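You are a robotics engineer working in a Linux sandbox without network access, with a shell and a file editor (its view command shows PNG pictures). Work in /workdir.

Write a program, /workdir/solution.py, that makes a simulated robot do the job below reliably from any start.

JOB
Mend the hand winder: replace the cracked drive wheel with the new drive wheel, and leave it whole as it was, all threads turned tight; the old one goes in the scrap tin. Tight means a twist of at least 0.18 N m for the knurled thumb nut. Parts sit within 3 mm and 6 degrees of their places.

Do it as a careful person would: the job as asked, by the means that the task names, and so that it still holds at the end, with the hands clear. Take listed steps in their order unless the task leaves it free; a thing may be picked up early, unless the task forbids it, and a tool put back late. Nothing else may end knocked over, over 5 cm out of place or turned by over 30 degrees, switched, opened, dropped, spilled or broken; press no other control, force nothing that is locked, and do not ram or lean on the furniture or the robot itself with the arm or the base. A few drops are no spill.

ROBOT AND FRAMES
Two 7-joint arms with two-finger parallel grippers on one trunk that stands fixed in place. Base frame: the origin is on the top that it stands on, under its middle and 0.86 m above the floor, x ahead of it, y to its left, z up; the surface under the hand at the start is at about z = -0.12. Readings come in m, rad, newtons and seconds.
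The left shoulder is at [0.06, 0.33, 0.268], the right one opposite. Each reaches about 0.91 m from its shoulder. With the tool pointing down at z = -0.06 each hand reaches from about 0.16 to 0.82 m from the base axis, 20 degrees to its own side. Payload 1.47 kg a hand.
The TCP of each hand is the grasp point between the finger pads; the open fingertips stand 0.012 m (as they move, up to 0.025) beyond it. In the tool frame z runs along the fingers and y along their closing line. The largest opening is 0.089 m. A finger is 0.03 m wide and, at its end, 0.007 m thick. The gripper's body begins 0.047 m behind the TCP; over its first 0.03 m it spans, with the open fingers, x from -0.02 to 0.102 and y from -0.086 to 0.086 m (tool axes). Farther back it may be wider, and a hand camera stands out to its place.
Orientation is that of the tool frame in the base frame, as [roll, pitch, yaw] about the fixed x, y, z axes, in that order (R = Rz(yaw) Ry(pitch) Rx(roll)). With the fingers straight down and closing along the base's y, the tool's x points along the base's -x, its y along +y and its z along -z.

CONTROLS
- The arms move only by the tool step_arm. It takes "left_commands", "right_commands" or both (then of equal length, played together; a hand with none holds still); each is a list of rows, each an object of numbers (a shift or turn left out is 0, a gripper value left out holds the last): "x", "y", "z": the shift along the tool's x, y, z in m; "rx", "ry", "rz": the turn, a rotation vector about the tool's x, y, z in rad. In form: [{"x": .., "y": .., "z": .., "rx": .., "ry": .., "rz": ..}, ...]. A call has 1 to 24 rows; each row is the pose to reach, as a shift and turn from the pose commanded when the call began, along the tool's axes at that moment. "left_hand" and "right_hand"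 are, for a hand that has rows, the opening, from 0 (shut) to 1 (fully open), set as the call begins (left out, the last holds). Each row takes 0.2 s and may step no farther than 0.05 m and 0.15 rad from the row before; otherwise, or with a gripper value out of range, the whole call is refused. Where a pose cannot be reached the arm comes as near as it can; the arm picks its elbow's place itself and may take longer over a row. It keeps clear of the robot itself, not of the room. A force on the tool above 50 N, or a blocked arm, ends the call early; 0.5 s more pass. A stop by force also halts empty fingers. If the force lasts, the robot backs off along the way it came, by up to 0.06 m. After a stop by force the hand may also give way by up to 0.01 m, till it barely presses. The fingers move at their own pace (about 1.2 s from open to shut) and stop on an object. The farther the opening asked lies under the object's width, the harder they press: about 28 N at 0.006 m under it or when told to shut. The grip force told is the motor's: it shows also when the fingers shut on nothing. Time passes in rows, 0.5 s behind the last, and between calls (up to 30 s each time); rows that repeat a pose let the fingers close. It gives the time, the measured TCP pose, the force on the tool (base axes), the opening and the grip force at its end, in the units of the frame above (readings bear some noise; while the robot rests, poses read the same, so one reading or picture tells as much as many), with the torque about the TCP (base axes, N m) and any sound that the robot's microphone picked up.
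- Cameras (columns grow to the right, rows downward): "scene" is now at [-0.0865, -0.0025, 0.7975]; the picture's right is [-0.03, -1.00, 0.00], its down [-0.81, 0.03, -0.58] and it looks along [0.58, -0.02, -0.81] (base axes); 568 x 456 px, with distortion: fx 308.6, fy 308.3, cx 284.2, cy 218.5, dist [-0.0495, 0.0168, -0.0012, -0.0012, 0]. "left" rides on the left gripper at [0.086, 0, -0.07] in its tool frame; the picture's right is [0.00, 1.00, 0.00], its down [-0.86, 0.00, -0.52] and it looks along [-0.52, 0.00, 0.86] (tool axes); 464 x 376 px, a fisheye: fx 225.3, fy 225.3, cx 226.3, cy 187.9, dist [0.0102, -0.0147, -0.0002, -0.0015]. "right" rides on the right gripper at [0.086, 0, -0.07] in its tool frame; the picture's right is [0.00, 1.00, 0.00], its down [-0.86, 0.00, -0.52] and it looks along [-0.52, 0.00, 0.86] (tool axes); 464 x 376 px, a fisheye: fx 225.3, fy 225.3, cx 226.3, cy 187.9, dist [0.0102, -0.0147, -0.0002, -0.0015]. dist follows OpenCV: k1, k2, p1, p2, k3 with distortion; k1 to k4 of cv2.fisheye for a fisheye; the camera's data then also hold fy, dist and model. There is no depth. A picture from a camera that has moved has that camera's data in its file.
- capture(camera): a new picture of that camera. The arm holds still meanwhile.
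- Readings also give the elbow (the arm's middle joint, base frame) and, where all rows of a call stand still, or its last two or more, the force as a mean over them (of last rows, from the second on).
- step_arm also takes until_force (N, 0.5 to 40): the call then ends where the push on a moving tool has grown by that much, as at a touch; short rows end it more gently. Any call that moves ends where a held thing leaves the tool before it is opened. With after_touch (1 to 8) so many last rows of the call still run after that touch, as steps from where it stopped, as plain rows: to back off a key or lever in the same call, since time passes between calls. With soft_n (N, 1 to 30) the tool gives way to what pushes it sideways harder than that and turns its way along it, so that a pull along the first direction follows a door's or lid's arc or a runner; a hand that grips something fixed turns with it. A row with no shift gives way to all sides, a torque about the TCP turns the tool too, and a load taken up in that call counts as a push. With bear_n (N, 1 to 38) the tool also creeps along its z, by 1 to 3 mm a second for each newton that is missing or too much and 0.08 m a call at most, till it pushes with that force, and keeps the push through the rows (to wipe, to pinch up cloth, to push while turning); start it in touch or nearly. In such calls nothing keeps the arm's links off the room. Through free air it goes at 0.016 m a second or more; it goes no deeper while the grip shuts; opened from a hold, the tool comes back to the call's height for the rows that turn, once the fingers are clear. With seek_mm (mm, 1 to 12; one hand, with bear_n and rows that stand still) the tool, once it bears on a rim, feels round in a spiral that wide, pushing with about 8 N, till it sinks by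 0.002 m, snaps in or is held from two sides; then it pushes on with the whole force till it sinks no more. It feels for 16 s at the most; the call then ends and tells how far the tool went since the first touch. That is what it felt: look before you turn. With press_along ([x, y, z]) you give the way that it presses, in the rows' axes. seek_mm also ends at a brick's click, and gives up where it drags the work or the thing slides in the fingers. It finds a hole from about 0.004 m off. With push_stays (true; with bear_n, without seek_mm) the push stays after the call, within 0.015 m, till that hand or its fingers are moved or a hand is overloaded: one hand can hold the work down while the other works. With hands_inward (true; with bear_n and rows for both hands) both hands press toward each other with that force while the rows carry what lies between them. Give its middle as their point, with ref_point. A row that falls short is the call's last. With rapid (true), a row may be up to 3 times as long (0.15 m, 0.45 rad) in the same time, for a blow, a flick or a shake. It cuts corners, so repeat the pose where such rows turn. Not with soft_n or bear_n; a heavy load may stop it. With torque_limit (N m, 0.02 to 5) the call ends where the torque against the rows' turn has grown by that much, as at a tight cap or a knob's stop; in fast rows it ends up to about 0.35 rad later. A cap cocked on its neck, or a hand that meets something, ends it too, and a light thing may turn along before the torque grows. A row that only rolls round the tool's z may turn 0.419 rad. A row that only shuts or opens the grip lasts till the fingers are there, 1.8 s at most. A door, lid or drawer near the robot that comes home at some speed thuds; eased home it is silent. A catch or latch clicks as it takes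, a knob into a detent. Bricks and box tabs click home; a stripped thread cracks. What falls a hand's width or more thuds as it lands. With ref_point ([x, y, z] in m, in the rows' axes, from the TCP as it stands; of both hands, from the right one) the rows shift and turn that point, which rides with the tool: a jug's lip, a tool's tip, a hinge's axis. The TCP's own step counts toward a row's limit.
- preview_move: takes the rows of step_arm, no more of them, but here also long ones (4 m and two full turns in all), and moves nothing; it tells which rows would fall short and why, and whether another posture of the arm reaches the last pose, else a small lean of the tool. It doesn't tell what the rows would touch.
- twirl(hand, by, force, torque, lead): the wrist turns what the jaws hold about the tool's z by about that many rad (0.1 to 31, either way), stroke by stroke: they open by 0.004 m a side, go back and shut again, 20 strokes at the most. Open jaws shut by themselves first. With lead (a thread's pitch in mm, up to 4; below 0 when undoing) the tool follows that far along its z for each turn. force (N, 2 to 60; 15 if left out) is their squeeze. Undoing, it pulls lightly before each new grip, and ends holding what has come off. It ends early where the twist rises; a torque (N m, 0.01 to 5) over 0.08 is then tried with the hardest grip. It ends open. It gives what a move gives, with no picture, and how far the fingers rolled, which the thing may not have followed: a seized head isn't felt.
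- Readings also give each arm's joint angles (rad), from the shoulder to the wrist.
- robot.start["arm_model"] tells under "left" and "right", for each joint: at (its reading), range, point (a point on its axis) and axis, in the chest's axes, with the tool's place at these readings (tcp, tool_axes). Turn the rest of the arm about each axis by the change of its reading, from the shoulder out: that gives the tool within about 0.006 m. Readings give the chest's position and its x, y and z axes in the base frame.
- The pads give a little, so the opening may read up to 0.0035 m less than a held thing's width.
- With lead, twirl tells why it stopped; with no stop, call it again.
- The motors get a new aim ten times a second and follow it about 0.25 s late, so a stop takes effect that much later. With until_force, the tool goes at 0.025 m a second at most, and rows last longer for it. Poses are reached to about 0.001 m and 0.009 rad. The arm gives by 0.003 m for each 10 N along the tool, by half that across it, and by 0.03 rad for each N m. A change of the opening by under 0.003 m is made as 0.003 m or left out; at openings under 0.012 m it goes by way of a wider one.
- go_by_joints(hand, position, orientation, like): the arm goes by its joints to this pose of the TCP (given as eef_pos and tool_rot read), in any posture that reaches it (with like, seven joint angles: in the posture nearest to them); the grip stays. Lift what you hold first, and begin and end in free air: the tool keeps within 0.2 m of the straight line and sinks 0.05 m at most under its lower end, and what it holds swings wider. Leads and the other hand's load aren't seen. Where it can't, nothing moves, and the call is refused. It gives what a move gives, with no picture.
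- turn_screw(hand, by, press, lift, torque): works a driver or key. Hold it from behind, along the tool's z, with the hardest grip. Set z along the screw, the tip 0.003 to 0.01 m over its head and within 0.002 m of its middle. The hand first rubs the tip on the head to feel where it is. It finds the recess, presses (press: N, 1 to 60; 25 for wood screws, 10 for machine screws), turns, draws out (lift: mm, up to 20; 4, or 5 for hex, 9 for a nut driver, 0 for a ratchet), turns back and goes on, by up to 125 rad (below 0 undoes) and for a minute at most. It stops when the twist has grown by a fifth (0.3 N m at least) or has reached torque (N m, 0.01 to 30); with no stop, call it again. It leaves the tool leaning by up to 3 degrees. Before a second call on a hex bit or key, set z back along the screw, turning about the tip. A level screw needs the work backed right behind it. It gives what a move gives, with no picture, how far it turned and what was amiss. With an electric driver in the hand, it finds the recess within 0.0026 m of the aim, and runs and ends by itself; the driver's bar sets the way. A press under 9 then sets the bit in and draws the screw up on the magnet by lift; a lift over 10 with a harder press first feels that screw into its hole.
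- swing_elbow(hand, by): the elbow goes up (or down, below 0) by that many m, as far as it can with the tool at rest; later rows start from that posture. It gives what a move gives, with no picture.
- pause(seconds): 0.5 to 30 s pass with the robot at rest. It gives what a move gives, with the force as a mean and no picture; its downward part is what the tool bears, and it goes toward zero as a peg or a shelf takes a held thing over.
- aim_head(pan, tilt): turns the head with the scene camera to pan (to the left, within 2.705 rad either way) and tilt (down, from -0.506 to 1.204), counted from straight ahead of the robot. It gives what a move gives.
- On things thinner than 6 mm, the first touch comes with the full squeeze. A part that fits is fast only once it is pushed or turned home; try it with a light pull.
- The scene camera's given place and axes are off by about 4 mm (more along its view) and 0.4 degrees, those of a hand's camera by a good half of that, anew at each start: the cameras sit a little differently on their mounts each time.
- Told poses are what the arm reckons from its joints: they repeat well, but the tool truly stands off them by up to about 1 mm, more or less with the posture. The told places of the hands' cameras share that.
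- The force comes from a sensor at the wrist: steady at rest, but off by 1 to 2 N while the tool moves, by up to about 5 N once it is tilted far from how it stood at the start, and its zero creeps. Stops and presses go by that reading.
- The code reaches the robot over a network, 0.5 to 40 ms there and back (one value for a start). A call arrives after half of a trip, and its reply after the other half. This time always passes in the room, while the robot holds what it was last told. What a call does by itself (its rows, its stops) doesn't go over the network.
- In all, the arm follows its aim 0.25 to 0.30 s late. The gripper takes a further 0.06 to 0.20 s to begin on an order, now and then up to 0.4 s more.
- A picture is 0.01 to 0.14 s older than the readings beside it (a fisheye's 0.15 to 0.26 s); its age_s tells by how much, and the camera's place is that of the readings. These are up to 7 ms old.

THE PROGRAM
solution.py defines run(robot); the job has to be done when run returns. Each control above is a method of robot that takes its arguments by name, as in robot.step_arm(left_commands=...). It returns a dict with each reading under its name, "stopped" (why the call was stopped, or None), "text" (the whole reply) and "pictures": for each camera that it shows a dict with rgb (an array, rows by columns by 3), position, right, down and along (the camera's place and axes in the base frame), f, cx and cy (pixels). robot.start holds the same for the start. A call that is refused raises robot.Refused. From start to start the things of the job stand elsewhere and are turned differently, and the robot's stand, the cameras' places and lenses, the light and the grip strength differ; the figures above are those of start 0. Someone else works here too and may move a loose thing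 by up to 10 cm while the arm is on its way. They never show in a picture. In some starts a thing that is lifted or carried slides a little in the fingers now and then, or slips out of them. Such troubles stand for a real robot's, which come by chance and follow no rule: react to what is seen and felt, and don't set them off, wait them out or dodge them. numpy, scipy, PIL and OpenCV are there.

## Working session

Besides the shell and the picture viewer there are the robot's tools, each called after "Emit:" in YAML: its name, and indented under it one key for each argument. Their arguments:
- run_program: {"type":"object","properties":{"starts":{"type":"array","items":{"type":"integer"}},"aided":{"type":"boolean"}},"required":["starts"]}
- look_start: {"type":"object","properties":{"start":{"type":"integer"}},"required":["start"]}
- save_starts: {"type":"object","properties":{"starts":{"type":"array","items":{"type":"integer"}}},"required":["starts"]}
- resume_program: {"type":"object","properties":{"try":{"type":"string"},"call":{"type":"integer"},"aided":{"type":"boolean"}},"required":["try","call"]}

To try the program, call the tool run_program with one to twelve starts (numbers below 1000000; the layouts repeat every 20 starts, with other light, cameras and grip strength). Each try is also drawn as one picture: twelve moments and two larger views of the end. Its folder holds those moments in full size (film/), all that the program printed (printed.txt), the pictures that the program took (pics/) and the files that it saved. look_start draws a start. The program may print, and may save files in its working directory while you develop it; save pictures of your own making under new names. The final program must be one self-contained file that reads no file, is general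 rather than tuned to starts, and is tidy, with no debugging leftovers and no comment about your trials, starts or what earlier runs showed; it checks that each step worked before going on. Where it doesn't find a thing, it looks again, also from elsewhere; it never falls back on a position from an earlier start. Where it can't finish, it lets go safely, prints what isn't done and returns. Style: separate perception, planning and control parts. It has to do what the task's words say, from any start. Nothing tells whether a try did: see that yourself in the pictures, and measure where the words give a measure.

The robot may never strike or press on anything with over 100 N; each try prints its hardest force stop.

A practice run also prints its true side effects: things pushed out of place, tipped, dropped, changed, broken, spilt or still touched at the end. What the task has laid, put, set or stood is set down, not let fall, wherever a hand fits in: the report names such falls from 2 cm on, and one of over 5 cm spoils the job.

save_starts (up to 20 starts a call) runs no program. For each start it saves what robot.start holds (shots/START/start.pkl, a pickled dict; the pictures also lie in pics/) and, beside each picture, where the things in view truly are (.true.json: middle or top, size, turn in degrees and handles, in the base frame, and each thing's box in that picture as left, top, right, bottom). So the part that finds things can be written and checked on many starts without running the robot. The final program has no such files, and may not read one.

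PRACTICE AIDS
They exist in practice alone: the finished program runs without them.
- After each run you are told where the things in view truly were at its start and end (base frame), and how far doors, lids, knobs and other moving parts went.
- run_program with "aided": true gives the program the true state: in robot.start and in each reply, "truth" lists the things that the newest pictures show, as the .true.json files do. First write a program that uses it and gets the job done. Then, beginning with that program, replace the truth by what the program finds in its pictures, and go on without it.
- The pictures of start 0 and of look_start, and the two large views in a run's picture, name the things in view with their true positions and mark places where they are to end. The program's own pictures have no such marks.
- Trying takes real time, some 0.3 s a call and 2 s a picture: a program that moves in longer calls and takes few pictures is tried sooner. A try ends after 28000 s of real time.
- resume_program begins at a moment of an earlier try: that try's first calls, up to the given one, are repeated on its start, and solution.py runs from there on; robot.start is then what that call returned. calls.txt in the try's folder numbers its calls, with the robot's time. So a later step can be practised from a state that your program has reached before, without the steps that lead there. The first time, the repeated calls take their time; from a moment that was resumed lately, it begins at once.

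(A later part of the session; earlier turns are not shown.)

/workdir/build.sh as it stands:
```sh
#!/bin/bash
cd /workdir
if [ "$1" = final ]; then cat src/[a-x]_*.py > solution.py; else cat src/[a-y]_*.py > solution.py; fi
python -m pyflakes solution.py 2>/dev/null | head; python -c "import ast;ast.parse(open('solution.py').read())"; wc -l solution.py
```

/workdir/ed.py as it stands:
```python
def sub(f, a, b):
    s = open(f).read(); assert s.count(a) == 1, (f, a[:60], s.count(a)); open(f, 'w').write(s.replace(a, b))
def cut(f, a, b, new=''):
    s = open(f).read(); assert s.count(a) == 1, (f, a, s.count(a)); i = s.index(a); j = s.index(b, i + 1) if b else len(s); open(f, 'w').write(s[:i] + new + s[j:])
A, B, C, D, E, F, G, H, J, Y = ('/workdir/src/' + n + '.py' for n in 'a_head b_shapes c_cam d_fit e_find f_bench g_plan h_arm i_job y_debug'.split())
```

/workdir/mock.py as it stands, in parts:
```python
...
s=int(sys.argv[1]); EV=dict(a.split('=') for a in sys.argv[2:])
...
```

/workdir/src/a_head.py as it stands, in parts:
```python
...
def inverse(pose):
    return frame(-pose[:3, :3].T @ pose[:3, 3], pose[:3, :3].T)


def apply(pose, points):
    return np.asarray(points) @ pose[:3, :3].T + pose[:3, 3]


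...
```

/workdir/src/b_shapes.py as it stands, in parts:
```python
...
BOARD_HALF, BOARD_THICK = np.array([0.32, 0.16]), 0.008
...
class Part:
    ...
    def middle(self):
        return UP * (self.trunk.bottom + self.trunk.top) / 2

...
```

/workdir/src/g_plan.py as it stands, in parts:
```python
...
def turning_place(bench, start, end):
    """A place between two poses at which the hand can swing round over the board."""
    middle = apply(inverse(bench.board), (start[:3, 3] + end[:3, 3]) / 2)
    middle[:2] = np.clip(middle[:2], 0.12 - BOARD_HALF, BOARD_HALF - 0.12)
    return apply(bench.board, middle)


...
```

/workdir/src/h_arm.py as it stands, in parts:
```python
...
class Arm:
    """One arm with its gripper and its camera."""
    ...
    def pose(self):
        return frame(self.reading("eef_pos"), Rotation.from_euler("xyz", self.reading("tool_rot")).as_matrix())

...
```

```bash
cd /workdir && python - <<'EOF'
from ed import *
sub(G, '''    middle = apply(inverse(bench.board), (start[:3, 3] + end[:3, 3]) / 2)
    middle[:2] = np.clip(middle[:2], 0.12 - BOARD_HALF, BOARD_HALF - 0.12)
    return apply(bench.board, middle)
''', '''    middle = apply(inverse(bench.board), (start[:3, 3] + end[:3, 3]) / 2)
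    return apply(bench.board, [*np.clip(middle[:2], 0.12 - BOARD_HALF, BOARD_HALF - 0.12), 0])
''')
sub(G, '"""A place between two poses at which the hand can swing round over the board."""', '"""A place on the board, between two poses, over which the hand can swing round."""')
EOF
cat > exp13.py <<'EOF'

# practice only: open the fingers in mid-carry, to exercise the recovery
_step = Arm.step
_D = {}
def _inj(s, rows, gap=None, **o):
    part = s.held; j = _S['job']
    if 'rng' not in _D:
        _D['rng'] = rng = np.random.default_rng(int(abs(j.robot.start['right_eef_pos'][0]) * 1e4) + SEED)
        _D['todo'] = [(k, rng.random() < 0.5 or k == 'new') for k in rng.choice(KEYS, COUNT, replace=False)]
        _D['todo'] = [(k, on and k != 'old') for k, on in _D['todo']]
        _p('PLAN', _D['todo'])
    where = [x.name for x in _tb.extract_stack()]
    if part and not o and gap is None and len(rows) >= 2 and 'recover' not in where and np.linalg.norm(s.pose[:2, :3] @ rows[-1][:3]) > 0.04:
        key = [(k, 'put_on' in where) for k, p in j.bench.parts.items() if p is part][0]
        if key in _D['todo']:
            _D['todo'].remove(key)
            _step(s, rows[:_D['rng'].integers(1, len(rows) + 1)])
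            _p('DROP', key, _mm(apply(inverse(j.bench.winder), part.pose[:3, 3])))
            s.held = None; _step(s, [np.zeros(6)], part.width + 0.025); s.held = part
            return _step(s, [np.zeros(6)], 0)
    return _step(s, rows, gap, **o)
Arm.step = _inj
SEED, COUNT, KEYS = 0, 3, ['core', 'crank', 'nut_a', 'nut_b', 'plate', 'old', 'new']
EOF
./build.sh final && export OMP_NUM_THREADS=1 OPENBLAS_NUM_THREADS=1; (time timeout 500 python mock.py 19 drop=crank) > /tmp/o1 2>&1 & (time timeout 500 python mock.py 9 ) > /tmp/o2 2>&1; wait; uniq /tmp/o1 | tail -20;  uniq /tmp/o2 | tail -20
```

```text
1801 solution.py
MOCK roll limit right 7.900000000000004 3.0844262970522376
MOCK roll limit right 8.100000000000003 3.0844409849195102
MOCK roll limit right 8.300000000000002 3.084455672811467
Trouble as I tried to take off the winding core: the winding core did not come to stand where it should
Trouble as I tried to take off the hand crank: the hand crank slipped out of the fingers
Trouble as I tried to take off the hand crank: the hand crank is not in sight
Not done: take off the hand crank; take off the thumb nut by the crank; take off the thumb nut by the core; take off the bridge plate; put the cracked drive wheel in the scrap tin; put on the new drive wheel; put on the bridge plate; put on the thumb nut by the crank; put on the thumb nut by the core; put on the hand crank; put on the winding core
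t 387.39999999999264 [('core', [199.1, -9.5, 0.0], 0), ('crank', [61.9, -12.8, 0.0], 0), ('nut_a', [90.0, 0.0, 48.0], 0), ('nut_b', [-90.0, 0.0, 48.0], 0), ('plate', [0.0, 0.0, 40.0], 0), ('old', [-28.8, 0.0, 18.0], 0), ('new', [-262.0, 155.0, 0.0], 0)]

real	5m1.858s
user	4m53.437s
sys	0m3.247s

real	8m20.053s
user	8m12.182s
sys	0m1.544s
```

```bash
cd /workdir && cp -r src src_bak3 && cat src/[a-y]_*.py exp13.py > solution.py
```

```text
(no output)
```

Emit:
run_program:
  starts: [19,9,0,5]
  aided: true

```text
start 19: the program ran to its end; ended at 1248 s after 689 calls; force stops 0; side effects: none; picture: runs/020_start19/film.png
truly, at the start (base frame, m): large flywheel middle [0.568, -0.129, -0.07], turned 90.0 degrees; drive wheel middle [0.723, 0.162, -0.086], turned 32.0 degrees; bridge plate middle [0.568, -0.1, -0.068], turned 90.0 degrees; winding core middle [0.568, -0.072, -0.031], turned 90.0 degrees; knurled thumb nut middle [0.568, -0.19, -0.056], turned 90.0 degrees; knurled thumb nut middle [0.568, -0.01, -0.056], turned 90.0 degrees; hand crank middle [0.568, -0.129, -0.043], turned 90.0 degrees; scrap tin top [0.493, 0.15, -0.108], turned 90.0 degrees; scrap tin middle [0.493, 0.15, -0.098], turned 90.0 degrees; hand winder leaflet middle [0.3, -0.093, 0.013], turned 90.0 degrees; winder base middle [0.568, -0.1, -0.083], turned 90.0 degrees; blue napkin middle [0.486, -0.525, -0.1], its own corners [[0.562, -0.591, -0.116], [0.571, -0.444, -0.114], [0.407, -0.441, -0.116], [0.404, -0.609, -0.098]], 41% lying open; mending board middle [0.578, -0.1, -0.116], turned 90.0 degrees; napkin tray middle [0.573, -0.525, -0.1], turned 90.0 degrees; red napkin middle [0.663, -0.522, -0.098], its own corners [[0.742, -0.609,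 -0.116], [0.723, -0.441, -0.099], [0.577, -0.445, -0.114], [0.582, -0.602, -0.116]], 40% lying open
truly, at the end (base frame, m): large flywheel middle [0.568, -0.129, -0.07], turned 90.0 degrees; drive wheel middle [0.567, -0.072, -0.068], turned -58.0 degrees; bridge plate middle [0.568, -0.1, -0.068], turned 90.0 degrees; winding core middle [0.568, -0.071, -0.031], turned 86.0 degrees; knurled thumb nut middle [0.568, -0.19, -0.056], turned -25.0 degrees; knurled thumb nut middle [0.568, -0.01, -0.056], turned 85.0 degrees; hand crank middle [0.568, -0.129, -0.043], turned 90.0 degrees; cracked drive wheel middle [0.492, 0.151, -0.082], turned -45.0 degrees; scrap tin top [0.493, 0.15, -0.108], turned 90.0 degrees; blue napkin middle [0.486, -0.525, -0.1], its own corners [[0.562, -0.591, -0.116], [0.571, -0.444, -0.114], [0.407, -0.441, -0.116], [0.404, -0.609, -0.098]], 41% lying open; napkin tray middle [0.573, -0.525, -0.1], turned 90.0 degrees
[0 0s] PLAN [(np.str_('core'), False), (np.str_('crank'), True), (np.str_('plate'), False)]
[50 103s] DROP ('core', False) [-0.3, 27.9, 100.2]
[52 106s] TROUBLE the winding core slipped out of the fingers
Trouble as I tried to take off the winding core: the winding core slipped out of the fingers
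[54 106s] recover 
[72 124s] FOUND winding core FALLEN [11.1, 45.7, 36.2] err [-1.3, 0.1, -0.4] yaw -76.6/131.0 tilt 114/114
[72 124s] rescue winding core
[103 186s] FOUND winding core FALLEN [147.7, -95.5, 20.4] err [-1.9, 0.6, -0.8] yaw 28.1/-157.0 tilt 98/98
[103 186s] rescue winding core
[135 249s] FOUND winding core LOOSE [176.6, 69.3, -0.4] err [-1.0, -0.0, -0.4] yaw -0.3/176.0 tilt 0/0
[284 523s] DROP ('plate', False) [97.4, 4.5, 83.4]
[286 528s] TROUBLE the bridge plate slipped out of the fingers
Trouble as I tried to take off the bridge plate: the bridge plate slipped out of the fingers
[288 528s] recover 
[307 547s] FOUND bridge plate FALLEN [103.2, 48.7, 15.9] err [-1.3, 0.4, -0.1] yaw 71.3/71.0 tilt 1/180
[307 547s] rescue bridge plate
[337 610s] FOUND bridge plate LOOSE [-70.1, 110.7, -0.3] err [-1.5, 0.5, -0.3] yaw 90.1/90.0 tilt 1/180
[576 1062s] DROP ('crank', True) [137.1, -59.1, 82.4]
[578 1065s] TROUBLE the hand crank slipped out of the fingers
Trouble as I tried to put on the hand crank: the hand crank slipped out of the fingers
[580 1065s] recover 
[597 1081s] FOUND hand crank FALLEN [136.4, -52.1, 0.4] err [-1.0, -0.2, 0.4] yaw -178.5/2.0 tilt 0/0
[597 1081s] rescue hand crank
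[627 1142s] FOUND hand crank LOOSE [198.1, -50.4, 0.2] err [-1.4, 0.4, 0.2] yaw -134.7/45.0 tilt 0/0
[654 1195s] TEXT heard: snap
The winder is mended.
[689 1248s] end

start 9: the program ran to its end; ended at 900 s after 543 calls; force stops 0; side effects: none; picture: runs/020_start9/film.png
truly, at the start (base frame, m): large flywheel middle [0.382, 0.129, 0.05], turned -90.0 degrees; drive wheel middle [0.2, -0.123, 0.031], turned -33.0 degrees; bridge plate middle [0.382, 0.1, 0.052], turned -90.0 degrees; winding core middle [0.382, 0.071, 0.089], turned -90.0 degrees; knurled thumb nut middle [0.382, 0.19, 0.064], turned -90.0 degrees; knurled thumb nut middle [0.382, 0.01, 0.064], turned -90.0 degrees; hand crank middle [0.382, 0.129, 0.077], turned -90.0 degrees; cracked drive wheel middle [0.382, 0.071, 0.052], turned -90.0 degrees; scrap tin top [0.457, -0.15, 0.012], turned -90.0 degrees; scrap tin middle [0.457, -0.15, 0.022], turned -90.0 degrees; winder base middle [0.382, 0.1, 0.037], turned -90.0 degrees; mending board middle [0.372, 0.1, 0.004], turned -90.0 degrees; hand winder leaflet middle [0.646, 0.098, 0.133], turned -89.0 degrees; blue napkin middle [0.464, 0.525, 0.02], its own corners [[0.387, 0.591, 0.004], [0.379, 0.444, 0.006], [0.542, 0.441, 0.004], [0.546, 0.609, 0.022]], 41% lying open; napkin tray middle [0.377, 0.525, 0.02], turned -90.0 degrees; red napkin middle [0.287, 0.522, 0.022], its own corners [[0.207, 0.609, 0.004], [0.227, 0.441, 0.021], [0.373, 0.445, 0.006], [0.367, 0.602, 0.004]], 40% lying open
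truly, at the end (base frame, m): large flywheel middle [0.382, 0.13, 0.05], turned -90.0 degrees; drive wheel middle [0.381, 0.072, 0.052], turned 132.0 degrees; bridge plate middle [0.359, 0.215, 0.041], turned -20.0 degrees; winding core middle [0.313, -0.08, 0.039], turned -90.0 degrees; knurled thumb nut middle [0.273, 0.02, 0.016], turned -164.0 degrees; knurled thumb nut middle [0.493, 0.228, 0.016], turned 72.0 degrees; hand crank middle [0.254, 0.1, 0.027], turned 0.0 degrees; cracked drive wheel middle [0.421, -0.163, 0.026], turned -7.0 degrees; scrap tin top [0.457, -0.15, 0.012], turned -90.0 degrees; red napkin middle [0.287, 0.522, 0.022], its own corners [[0.207, 0.609, 0.004], [0.227, 0.441, 0.021], [0.373, 0.445, 0.006], [0.367, 0.602, 0.004]], 40% lying open; napkin tray middle [0.377, 0.525, 0.02], turned -90.0 degrees; blue napkin middle [0.464, 0.525, 0.02], its own corners [[0.387, 0.591, 0.004], [0.379, 0.444, 0.006], [0.542, 0.441, 0.004], [0.546, 0.609, 0.022]], 41% lying open
] FOUND cracked drive wheel FALLEN [-241.3, -48.6, 24.5] err [-0.2, 0.7, -0.6] yaw -32.9/-7.0 tilt 106/106
[312 534s] rescue cracked drive wheel
[329 580s] TEXT stopped in row 2 (left hand): the held thing left the tool; 
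[329 580s] TROUBLE the new drive wheel slipped out of the fingers
Trouble as I tried to put on the new drive wheel: the new drive wheel slipped out of the fingers
[331 580s] recover 
[350 599s] FOUND new drive wheel FALLEN [-223.4, 210.7, -7.8] err [-0.6, 1.1, 0.2] yaw -2.2/-24.0 tilt 0/0
[350 599s] rescue new drive wheel
[358 632s] TEXT stopped in row 2 (left hand): the held thing left the tool; 
[358 632s] TROUBLE the new drive wheel slipped out of the fingers
Trouble as I tried to put on the new drive wheel: the new drive wheel slipped out of the fingers
[360 632s] recover 
[379 651s] FOUND new drive wheel FALLEN [-222.0, 213.8, -7.5] err [0.4, 0.4, 0.5] yaw -7.9/-12.0 tilt 0/0
[379 651s] rescue new drive wheel
[409 713s] FOUND new drive wheel LOOSE [-261.3, 108.7, -0.1] err [-0.3, 0.3, -0.1] yaw -1.7/-94.0 tilt 0/0
[448 784s] TEXT stopped in row 10 (left hand): the held thing left the tool;
[448 784s] TROUBLE the bridge plate slipped out of the fingers
Trouble as I tried to put on the bridge plate: the bridge plate slipped out of the fingers
[450 784s] recover 
[467 800s] FOUND bridge plate LOOSE [220.2, 8.7, 0.5] err [-0.5, 0.5, 0.5] yaw 179.8/0.0 tilt 3/0
[479 831s] DROP ('plate', True) [110.4, 26.7, 83.1]
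[481 834s] TROUBLE the bridge plate slipped out of the fingers
Trouble as I tried to put on the bridge plate: the bridge plate slipped out of the fingers
[483 834s] recover 
[500 850s] FOUND bridge plate FALLEN [111.6, 24.2, 31.8] err [-0.7, 1.2, 0.5] yaw 160.2/-20.0 tilt 65/65
[500 850s] rescue bridge plate
[500 850s] TROUBLE no hand can take the bridge plate as it lies
Trouble as I tried to put on the bridge plate: no hand can take the bridge plate as it lies
[502 850s] recover 
[518 877s] rescue bridge plate
[518 877s] TROUBLE no hand can take the bridge plate as it lies
Trouble as I tried to put on the bridge plate: no hand can take the bridge plate as it lies
[520 877s] recover 
[536 892s] rescue bridge plate
[536 892s] TROUBLE no hand can take the bridge plate as it lies
Trouble as I tried to put on the bridge plate: no hand can take the bridge plate as it lies
Not done: put on the bridge plate; put on the thumb nut by the crank; put on the thumb nut by the core; put on the hand crank; put on the winding core
[543 900s] end

start 0: the program ran to its end; ended at 1099 s after 650 calls; force stops 0; side effects: none; picture: runs/020_start0/film.png
truly, at the start (base frame, m): large flywheel middle [0.568, -0.129, -0.07], turned 90.0 degrees; drive wheel middle [0.687, 0.078, -0.086], turned -123.0 degrees; bridge plate middle [0.568, -0.1, -0.068], turned 90.0 degrees; winding core middle [0.568, -0.072, -0.031], turned 90.0 degrees; knurled thumb nut middle [0.568, -0.19, -0.056], turned 90.0 degrees; knurled thumb nut middle [0.568, -0.01, -0.056], turned 90.0 degrees; hand crank middle [0.568, -0.129, -0.043], turned 90.0 degrees; scrap tin top [0.493, 0.15, -0.108], turned 90.0 degrees; scrap tin middle [0.493, 0.15, -0.098], turned 90.0 degrees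; hand winder leaflet middle [0.308, -0.1, 0.013], turned 90.0 degrees; winder base middle [0.568, -0.1, -0.083], turned 90.0 degrees; mending board middle [0.578, -0.1, -0.116], turned 90.0 degrees; blue napkin middle [0.486, -0.525, -0.1], its own corners [[0.562, -0.591, -0.116], [0.571, -0.444, -0.114], [0.407, -0.441, -0.116], [0.404, -0.609, -0.098]], 41% lying open; napkin tray middle [0.573, -0.525, -0.1], turned 90.0 degrees; red napkin middle [0.663, -0.522, -0.098], its own corners [[0.742, -0.609, -0.116], [0.723, -0.441, -0.099], [0.577, -0.445, -0.114], [0.582, -0.602, -0.116]], 40% lying open
truly, at the end (base frame, m): large flywheel middle [0.567, -0.129, -0.07], turned 89.0 degrees; drive wheel middle [0.566, -0.072, -0.068], turned -127.0 degrees; bridge plate middle [0.567, -0.1, -0.068], turned 90.0 degrees; winding core middle [0.567, -0.072, -0.031], turned 52.0 degrees; knurled thumb nut middle [0.566, -0.191, -0.056], turned -20.0 degrees; knurled thumb nut middle [0.567, -0.011, -0.056], turned 79.0 degrees; hand crank middle [0.567, -0.129, -0.043], turned 89.0 degrees; cracked drive wheel middle [0.49, 0.152, -0.082], turned -36.0 degrees; scrap tin top [0.493, 0.15, -0.108], turned 90.0 degrees; blue napkin middle [0.486, -0.525, -0.1], its own corners [[0.562, -0.591, -0.116], [0.571, -0.444, -0.114], [0.407, -0.441, -0.116], [0.404, -0.609, -0.098]], 41% lying open; napkin tray middle [0.573, -0.525, -0.1], turned 90.0 degrees
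[0 0s] PLAN [(np.str_('core'), False), (np.str_('new'), True), (np.str_('old'), False)]
[50 101s] DROP ('core', False) [26.3, 55.6, 101.3]
[52 104s] TROUBLE the winding core slipped out of the fingers
Trouble as I tried to take off the winding core: the winding core slipped out of the fingers
[54 104s] recover 
[72 122s] FOUND winding core FALLEN [18.0, 58.7, 21.1] err [-0.9, -0.1, -0.5] yaw -109.7/104.0 tilt 98/98
[72 122s] rescue winding core
[102 183s] FOUND winding core LOOSE [166.8, -91.9, -0.1] err [-0.8, 0.1, -0.3] yaw 1.0/143.0 tilt 0/0
[270 479s] DROP ('old', False) [-154.4, -27.2, 77.0]
[272 481s] TROUBLE the cracked drive wheel slipped out of the fingers
Trouble as I tried to put the cracked drive wheel in the scrap tin: the cracked drive wheel slipped out of the fingers
[274 481s] recover 
[293 499s] FOUND cracked drive wheel LOOSE [-154.1, -32.2, -0.5] err [-1.0, 0.2, -0.7] yaw 1.8/101.0 tilt 0/0
[350 596s] DROP ('new', True) [-142.9, 69.4, 81.1]
[352 599s] TROUBLE the new drive wheel slipped out of the fingers
Trouble as I tried to put on the new drive wheel: the new drive wheel slipped out of the fingers
[354 599s] recover 
[371 615s] FOUND new drive wheel LOOSE [-143.4, 73.3, -0.2] err [-0.2, 0.0, -0.4] yaw -0.4/-127.0 tilt 0/0
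[611 1041s] TEXT heard: snap | stopped in row 11 (right hand): the force on t
The winder is mended.
[650 1099s] end

start 5: the program ran to its end; ended at 597 s after 362 calls; force stops 0; side effects: none; picture: runs/020_start5/film.png
truly, at the start (base frame, m): large flywheel middle [0.332, 0.129, 0.05], turned -90.0 degrees; drive wheel middle [0.264, -0.049, 0.034], turned -179.0 degrees; bridge plate middle [0.332, 0.1, 0.052], turned -90.0 degrees; winding core middle [0.332, 0.072, 0.089], turned -90.0 degrees; knurled thumb nut middle [0.332, 0.19, 0.064], turned -90.0 degrees; knurled thumb nut middle [0.332, 0.01, 0.064], turned -90.0 degrees; hand crank middle [0.332, 0.129, 0.077], turned -90.0 degrees; scrap tin top [0.407, -0.15, 0.012], turned -90.0 degrees; blue napkin middle [0.414, 0.525, 0.02], its own corners [[0.337, 0.591, 0.004], [0.329, 0.444, 0.006], [0.492, 0.441, 0.004], [0.495, 0.609, 0.022]], 41% lying open; hand winder leaflet middle [0.592, 0.1, 0.133], turned -90.0 degrees; scrap tin middle [0.407, -0.15, 0.022], turned -90.0 degrees; napkin tray middle [0.327, 0.525, 0.02], turned -90.0 degrees; winder base middle [0.332, 0.1, 0.037], turned -90.0 degrees; red napkin middle [0.237, 0.522, 0.022], its own corners [[0.157, 0.609, 0.004], [0.177, 0.441, 0.021], [0.323, 0.445, 0.006], [0.317, 0.602, 0.004]], 40% lying open; mending board middle [0.322, 0.1, 0.004], turned -90.0 degrees
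truly, at the end (base frame, m): large flywheel middle [0.332, 0.129, 0.05], turned -90.0 degrees; drive wheel middle [0.423, 0.003, 0.022], turned -137.0 degrees; bridge plate middle [0.34, 0.301, 0.012], turned 0.0 degrees; winding core middle [0.245, -0.139, 0.039], turned 0.0 degrees; knurled thumb nut middle [0.38, 0.381, 0.016], turned -17.0 degrees; knurled thumb nut middle [0.424, -0.037, 0.016], turned 135.0 degrees; hand crank middle [0.202, 0.06, 0.027], turned 1.0 degrees; cracked drive wheel middle [0.408, -0.152, 0.038], turned 4.0 degrees; scrap tin top [0.407, -0.15, 0.012], turned -90.0 degrees; blue napkin middle [0.414, 0.525, 0.02], its own corners [[0.337, 0.591, 0.004], [0.329, 0.444, 0.006], [0.492, 0.441, 0.004], [0.495, 0.609, 0.022]], 41% lying open; napkin tray middle [0.327, 0.525, 0.02], turned -90.0 degrees; red napkin middle [0.237, 0.522, 0.022], its own corners [[0.157, 0.609, 0.004], [0.177, 0.441, 0.021], [0.323, 0.445, 0.006], [0.317, 0.602, 0.004]], 40% lying open
[0 0s] PLAN [(np.str_('new'), True), (np.str_('crank'), True), (np.str_('core'), True)]
[250 442s] DROP ('new', True) [11.0, -0.1, 76.5]
[252 445s] TROUBLE the new drive wheel slipped out of the fingers
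Trouble as I tried to put on the new drive wheel: the new drive wheel slipped out of the fingers
[254 445s] recover 
[273 463s] FOUND new drive wheel FALLEN [-97.0, -115.3, 22.1] err [-0.2, -0.9, 0.1] yaw 141.5/-138.0 tilt 108/107
[273 463s] rescue new drive wheel
[277 486s] TROUBLE the fingers met something on their way to the new drive wheel
Trouble as I tried to put on the new drive wheel: the fingers met something on their way to the new drive wheel
[279 486s] recover 
[298 506s] rescue new drive wheel
[302 519s] TROUBLE the fingers met something on their way to the new drive wheel
Trouble as I tried to put on the new drive wheel: the fingers met something on their way to the new drive wheel
[304 519s] recover 
[323 538s] rescue new drive wheel
[327 550s] TROUBLE the fingers met something on their way to the new drive wheel
Trouble as I tried to put on the new drive wheel: the fingers met something on their way to the new drive wheel
[329 550s] recover 
[348 570s] rescue new drive wheel
[352 583s] TROUBLE the fingers met something on their way to the new drive wheel
Trouble as I tried to put on the new drive wheel: the fingers met something on their way to the new drive wheel
Not done: put on the new drive wheel; put on the bridge plate; put on the thumb nut by the crank; put on the thumb nut by the core; put on the hand crank; put on the winding core
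[362 597s] end
```

```bash
cd /workdir && cat runs/020_start9/printed.txt | cut -c1-170 | head -40; cat show.py pv.py
```

```text
[0 0s] PLAN [(np.str_('core'), True), (np.str_('plate'), True), (np.str_('old'), False)]
[170 311s] TEXT stopped in row 2 (left hand): the held thing left the tool; 
[170 311s] TROUBLE the thumb nut by the core slipped out of the fingers
Trouble as I tried to take off the thumb nut by the core: the thumb nut by the core slipped out of the fingers
[172 311s] recover 
[191 330s] FOUND thumb nut by the core FALLEN [-154.4, -16.7, 15.0] err [-0.5, 0.2, -1.0] yaw 0.7/-2.0 tilt 179/180
[191 330s] rescue thumb nut by the core
[221 389s] FOUND thumb nut by the core FALLEN [104.5, -107.3, 12.3] err [-0.6, 0.8, -0.9] yaw 0.2/0.0 tilt 91/90
[221 389s] rescue thumb nut by the core
[253 448s] FOUND thumb nut by the core LOOSE [126.7, -111.1, -0.5] err [-0.7, 0.5, -0.5] yaw 1.4/72.0 tilt 4/0
[291 516s] DROP ('old', False) [-208.8, -77.1, 77.4]
[293 518s] TROUBLE the cracked drive wheel slipped out of the fingers
Trouble as I tried to put the cracked drive wheel in the scrap tin: the cracked drive wheel slipped out of the fingers
[295 518s] recover 
[312 534s] FOUND cracked drive wheel FALLEN [-241.3, -48.6, 24.5] err [-0.2, 0.7, -0.6] yaw -32.9/-7.0 tilt 106/106
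[312 534s] rescue cracked drive wheel
[329 580s] TEXT stopped in row 2 (left hand): the held thing left the tool; 
[329 580s] TROUBLE the new drive wheel slipped out of the fingers
Trouble as I tried to put on the new drive wheel: the new drive wheel slipped out of the fingers
[331 580s] recover 
[350 599s] FOUND new drive wheel FALLEN [-223.4, 210.7, -7.8] err [-0.6, 1.1, 0.2] yaw -2.2/-24.0 tilt 0/0
[350 599s] rescue new drive wheel
[358 632s] TEXT stopped in row 2 (left hand): the held thing left the tool; 
[358 632s] TROUBLE the new drive wheel slipped out of the fingers
Trouble as I tried to put on the new drive wheel: the new drive wheel slipped out of the fingers
[360 632s] recover 
[379 651s] FOUND new drive wheel FALLEN [-222.0, 213.8, -7.5] err [0.4, 0.4, 0.5] yaw -7.9/-12.0 tilt 0/0
[379 651s] rescue new drive wheel
[409 713s] FOUND new drive wheel LOOSE [-261.3, 108.7, -0.1] err [-0.3, 0.3, -0.1] yaw -1.7/-94.0 tilt 0/0
[448 784s] TEXT stopped in row 10 (left hand): the held thing left the tool;
[448 784s] TROUBLE the bridge plate slipped out of the fingers
Trouble as I tried to put on the bridge plate: the bridge plate slipped out of the fingers
[450 784s] recover 
[467 800s] FOUND bridge plate LOOSE [220.2, 8.7, 0.5] err [-0.5, 0.5, 0.5] yaw 179.8/0.0 tilt 3/0
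[479 831s] DROP ('plate', True) [110.4, 26.7, 83.1]
[481 834s] TROUBLE the bridge plate slipped out of the fingers
Trouble as I tried to put on the bridge plate: the bridge plate slipped out of the fingers
[483 834s] recover 
[500 850s] FOUND bridge plate FALLEN [111.6, 24.2, 31.8] err [-0.7, 1.2, 0.5] yaw 160.2/-20.0 tilt 65/65
[500 850s] rescue bridge plate
import sys,re
run=sys.argv[1]; a,b=int(sys.argv[2]),int(sys.argv[3]); full=len(sys.argv)>4; n=0
for l in open(f'/workdir/runs/{run}/steps.txt'):
    m=re.match(r'(\d+) ',l)
    if m: n=int(m.group(1))
    if a<=n<=b:
        if not full: l=re.sub(r"el \[[^]]*\] ","",l)
        l=l.replace('step_arm ','').replace("'until_force'",'uf').replace("'torque_limit'",'tl').replace("'right_hand'",'g').replace("'left_hand'",'g').replace('0.0,','0,').replace('-0,','0,').replace(', ',',').replace(' {} ',' ').replace('; the commanded pose is now the measured one','').replace('stopped in row','row')
        l=re.sub(r' \((left|right) hand\)','',l); l=re.sub(r'(?<![\d])0\.(\d)',r'.\1',l)
        print(l.rstrip()[:230])
# pv.py RUN name[:x0,y0,w] ... -> v/a.png
import pickle,sys,numpy as np,cv2
L={e['name']:e for e in pickle.load(open(f'runs/{sys.argv[1]}/log.pkl','rb'))}
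ims=[]
for a in sys.argv[2:]:
    n,*c=a.split(':'); im=L[n]['pic']['rgb']
    if c:
        x,y,w=map(int,c[0].split(',')); im=im[y:y+w*3//4,x:x+w]
    im=cv2.resize(im,(600,450),interpolation=cv2.INTER_CUBIC).copy(); cv2.putText(im,n,(5,20),0,0.7,(255,255,0),2); ims.append(im)
c=3 if len(ims)>4 else 2 if len(ims)>1 else 1
while len(ims)%c: ims.append(np.zeros_like(ims[0]))
cv2.imwrite('v/a.png',np.vstack([np.hstack(ims[i:i+c]) for i in range(0,len(ims),c)])[...,::-1])
```

```bash
cd /workdir && python show.py 020_start5 272 280
```

```text
272 capture left ['recover','check_round','look_round','look']
273 462.7 l 6 [0,0,0,0,0,2.166] -> [.3325,.1092,.1579] [-3.14,0,-.117] q7 .29 F [.4,-.2,.1] T [.03,.08,.02] gap .0884
## fit_winder (np.True_,None,'[332.5,99.4,7.9] 89.85 err [.5,-.6] -90.0') cpu .6
## hunt new drive wheel .71 [447.6,2.1,30.0] err [-.2,-.9,.1] yaw 141.5/-138.0 tilt 108/107
## FOUND new drive wheel FALLEN [-97.0,-115.3,22.1] err [-.2,-.9,.1] yaw 141.5/-138.0 tilt 108/107
## rescue new drive wheel
274 475.7 l 2 [.0357,.0501,.0455,-.0016,0,.0569] -> [.3622,.0555,.1127] [3.138,.005,-.173] q7 .522 F [.8,.1,.0] T [-.02,.12,.0] gap .0884
275 480.6 l 22 [0,.0002,.0004,.0079,-.0046,2.952] -> [.362,.0549,.1118] [-3.138,.002,-3.128] q7 -2.417 F [.4,0,.0] T [.01,.07,.01] gap .0884
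276 482.1 l 2 [-.0506,-.0557,-.0002,-.0269,-.138,.0066] {g: .248} -> [.4134,-.0002,.1125] [3.117,.141,-3.129] q7 -2.016 F [.5,.1,.3] T [-.02,.09,.02] gap .0224
277 486.1 l 21 [.0096,0,.0675,.0016,.0009,.0069] {uf: 3} -> [.4137,.0011,.0616] [3.115,.14,-3.136] q7 -1.894 F [.1,.1,.5] T [.02,.09,.04] gap .0224 row 18: TOUCH; ,as far along as the tool got
## TROUBLE the fingers met something on their way to the new drive wheel
278 capture scene ['tidy','g','rescue','_ti']
279 capture left ['tidy','g','rescue','_ti']
## recover
280 487.3 l 1 [0,0,0,0,0,.0] {g: .421} -> [.4137,.0011,.0616] [3.115,.14,-3.136] q7 -1.894 F [.5,-.1,.1] T [.01,.1,.03] gap .0372
```

```bash
cd /workdir && python show.py 020_start9 164 170; echo; python show.py 020_start9 320 329; echo; python show.py 020_start9 351 358; echo; python show.py 020_start9 440 448; grep -h "left the tool" runs/020_start9/steps.txt | head -1 | cut -c200-600
```

```text
164 304.2 l 15 [0,0,-.0009,0,0,-5.781] -> [.3818,.0116,.0901] [-3.138,.004,2.042] q7 2.831 F [0,-.4,.3] T [.04,.04,-.02] gap .0255
165 305.7 l 5 [0,0,-.004,0,0,.0] {uf: 3} -> [.3816,.0119,.0943] [-3.138,.004,2.038] q7 2.826 F [.1,-.1,-.8] T [.01,.01,-.02] gap .0255
166 306.4 l 1 [0,0,0,0,0,.0] -> [.3817,.012,.0942] [-3.138,.004,2.038] q7 2.826 F [.2,-.2,-.8] T [.02,.02,-.02] gap .0255
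167 capture left ['g','take_off','take','look']
## see_held ('thumb nut by the core',([-1.4,-.2,-.0],[0,0,-.1]),'err [0,-.3,-.2] yaw -63.0/-53.0 tilt 0/0') cpu .0
## see_held ('thumb nut by the core',([0,0,-.0],[-.8,-.8,-.6]),'err [0,-.3,-.1] yaw -62.9/-53.0 tilt 0/0') cpu .0
168 308.2 l 6 [0,0,-.012,0,0,.0] {uf: 7} -> [.3817,.0117,.1065] [-3.138,.004,2.038] q7 2.824 F [.3,-.1,-.9] T [.02,.05,-.01] gap .0255
169 309.4 l 1 [0,0,-.0119,0,0,.0] -> [.3815,.0117,.1177] [-3.138,.004,2.038] q7 2.822 F [.3,-.2,-1.0] T [.03,.04,-.02] gap .0255
170 310.6 l 2 [-.0374,.017,-.0006,-.0036,.004,-.0083] -> [.4142,-.0141,.1189] [-3.14,-.005,2.047] q7 2.836 F [.4,-.2,-.2] T [.02,.07,-.01] gap .0 row 2: the held thing left the tool
## TEXT row 2: the held thing left the tool;
## TROUBLE the thumb nut by the core slipped out of the fingers

320 565.8 l 1 [0,0,0,0,0,.0] -> [.1619,-.1233,.1151] [-3.138,-.412,-.002] q7 1.988 F [.8,.6,.0] T [-.07,.09,-.04] gap .0357
321 capture left ['put_on','take','find','look']
## see_part (True,'new drive wheel',[210.2,-122.4,5.9],'err [-.3,.5,-1.3] yaw -.0/-33.0 tilt 24/24') cpu .9
322 567.4 l 1 [.0001,-.0002,.0001,.0036,.0033,-.0016] -> [.1618,-.1233,.115] [-3.138,-.412,-.002] q7 1.988 F [.9,.6,-.1] T [-.07,.1,-.04] gap .0357
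323 572.1 l 21 [.0005,-.0004,.0637,.0036,.0033,-.0016] {uf: 5} -> [.1879,-.1219,.0563] [-3.133,-.419,.003] q7 2.107 F [.7,.4,-.2] T [-.06,.07,-.03] gap .0357
324 573.3 l 3 [.0001,.0008,.0055,-.0034,-.0037,.003] {uf: 5} -> [.1906,-.1222,.0514] [-3.133,-.419,.003] q7 2.117 F [.7,.6,-.2] T [-.08,.07,-.03] gap .0357
325 574.6 l 1 [0,0,0,0,0,.0] {g: .0} -> [.1906,-.1221,.0514] [-3.133,-.419,-.005] q7 2.11 F [.6,.4,-.3] T [-.07,.1,-.04] gap .0159
326 575.4 l 1 [0,0,0,0,0,.0] -> [.1906,-.1221,.0514] [-3.133,-.419,-.005] q7 2.11 F [.6,.5,-.2] T [-.07,.09,-.04] gap .0159
327 capture left ['g','put_on','take','look']
## see_held ('new drive wheel',([-.3,.1,-.0],[0,0,-.0]),'err [-.5,0,-1.4] yaw -.0/-33.0 tilt 24/24') cpu .0
## see_held ('new drive wheel',([.5,0,-.9],[-.1,1.0,-.0]),'err [-.5,-.1,-.4] yaw -.0/-33.0 tilt 24/24') cpu .0
328 579.2 l 16 [.0001,0,-.03,0,0,.0] {uf: 10} -> [.1786,-.1226,.0785] [-3.133,-.419,-.005] q7 2.058 F [.7,.2,-1.2] T [-.01,.08,-.01] gap .0159
329 580.3 l 2 [.0243,-.0005,-.0545,0,0,.0] -> [.1788,-.1226,.139] [-3.133,-.419,-.005] q7 1.902 F [.5,.4,-.3] T [-.04,.04,-.03] gap .0 row 2: the held thing left the tool
## TEXT row 2: the held thing left the tool;
## TROUBLE the new drive wheel slipped out of the fingers

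351 616.4 l 2 [-.0002,-.0005,.0483,-.0036,-.004,-.0014] -> [.3341,-.0988,.1098] [-3.138,-.002,-1.049] q7 .089 F [.7,.2,.1] T [-.04,.09,-.01] gap .0887
352 618.9 l 10 [0,.0003,-.0001,-.0017,-.0041,-1.3374] -> [.3342,-.0983,.1096] [3.14,.009,.291] q7 1.358 F [.6,-.2,-.3] T [.03,.09,-.01] gap .0887
353 620.4 l 5 [-.1628,-.0238,.0011,.0068,.0093,.329] {g: .36} -> [.1715,-.1219,.1098] [-3.135,-.002,-.038] q7 1.374 F [.8,-.2,-.3] T [.04,.12,-.01] gap .0316
354 625.2 l 21 [-.0002,.0005,.0568,-.0028,-.002,.0] {uf: 3} -> [.1711,-.1221,.0529] [-3.135,0,-.038] q7 1.44 F [.6,.1,-.2] T [-.01,.09,-.01] gap .0316
355 626.3 l 3 [.0003,-.0001,.0059,-.0028,0,.0] {uf: 3} -> [.1712,-.122,.0466] [-3.133,0,-.038] q7 1.45 F [.6,-.1,-.3] T [.02,.09,-.01] gap .0316
356 627.6 l 1 [0,0,0,0,0,.0] {g: .0} -> [.1709,-.1218,.0472] [-3.138,-.002,-.038] q7 1.449 F [.7,-.5,.7] T [0,.08,.0] gap .0157
357 631.2 l 15 [.0001,-.0001,-.03,0,0,-.0] {uf: 10} -> [.1719,-.1222,.0774] [-3.138,-.002,-.038] q7 1.408 F [.7,.1,-1.0] T [-.02,.11,-.02] gap .0157
## put_aside
358 632.4 l 2 [.0001,-.0002,-.0547,0,0,.0] -> [.1714,-.1215,.1316] [-3.138,-.002,-.038] q7 1.349 F [.7,.1,-.2] T [-.01,.11,-.01] gap .0 row 2: the held thing left the tool
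## TEXT row 2: the held thing left the tool;
## TROUBLE the new drive wheel slipped out of the fingers

440 772.3 l 1 [0,0,0,0,0,.0] -> [.372,.3217,.114] [3.14,-.007,-.007] q7 .035 F [.6,-.2,.0] T [.02,.08,-.01] gap .0641
441 capture left ['put_on','take','find','look']
## see_part (True,'bridge plate',[372.1,321.4,8.0],'err [-.9,.4,.0] yaw 179.7/.0 tilt 0/0') cpu .2
442 773.3 l 1 [.0001,.0005,0,.0038,-.007,-.0022] -> [.3723,.3203,.1142] [3.138,.002,-.007] q7 .033 F [.7,-.2,.1] T [.03,.1,-.01] gap .0641
443 778.0 l 21 [0,-.0013,.0758,.0058,.002,-.0022] {uf: 5} -> [.3721,.3218,.0382] [-3.136,.005,-.007] q7 .037 F [.7,-.4,.1] T [.06,.1,-.01] gap .0641
444 779.1 l 3 [.0001,.0005,.0058,-.0034,.005,-.0022] {uf: 5} -> [.3721,.3218,.033] [-3.135,-.003,-.007] q7 .042 F [.7,-.3,.0] T [.04,.1,-.01] gap .0641
445 781.0 l 1 [0,0,0,0,0,.0] {g: .0} -> [.372,.3215,.033] [-3.135,-.005,-.004] q7 .049 F [.5,-.6,-.1] T [.1,-.01,.0] gap .0441
446 781.7 l 1 [0,0,0,0,0,.0] -> [.3722,.3215,.033] [-3.135,-.005,-.004] q7 .049 F [1.0,-.7,-.2] T [.12,-.07,-.02] gap .0441
447 capture left ['g','put_on','take','look']
## see_held ('bridge plate',([.3,.1,.0],[0,0,.4]),'err [-.4,.6,.0] yaw 179.7/.0 tilt 0/0') cpu .0
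## see_held ('bridge plate',([.1,0,-.5],[-2.9,-8.8,-.2]),'err [-.2,.6,.5] yaw 179.7/.0 tilt 1/0') cpu .0
448 784.0 l 17 [.0002,-.0001,-.033,0,0,.0] {uf: 10} -> [.3722,.3217,.05] [-3.135,-.005,-.002] q7 .051 F [.4,-.3,.0] T [.05,.06,-.02] gap .0235 row 10: the held thing left the tool
## TEXT row 10: the held thing left the tool;
## TROUBLE the bridge plate slipped out of the fingers
-0.01] gap 0.0 stopped in row 2 (left hand): the held thing left the tool; the commanded pose is now the measured one
```

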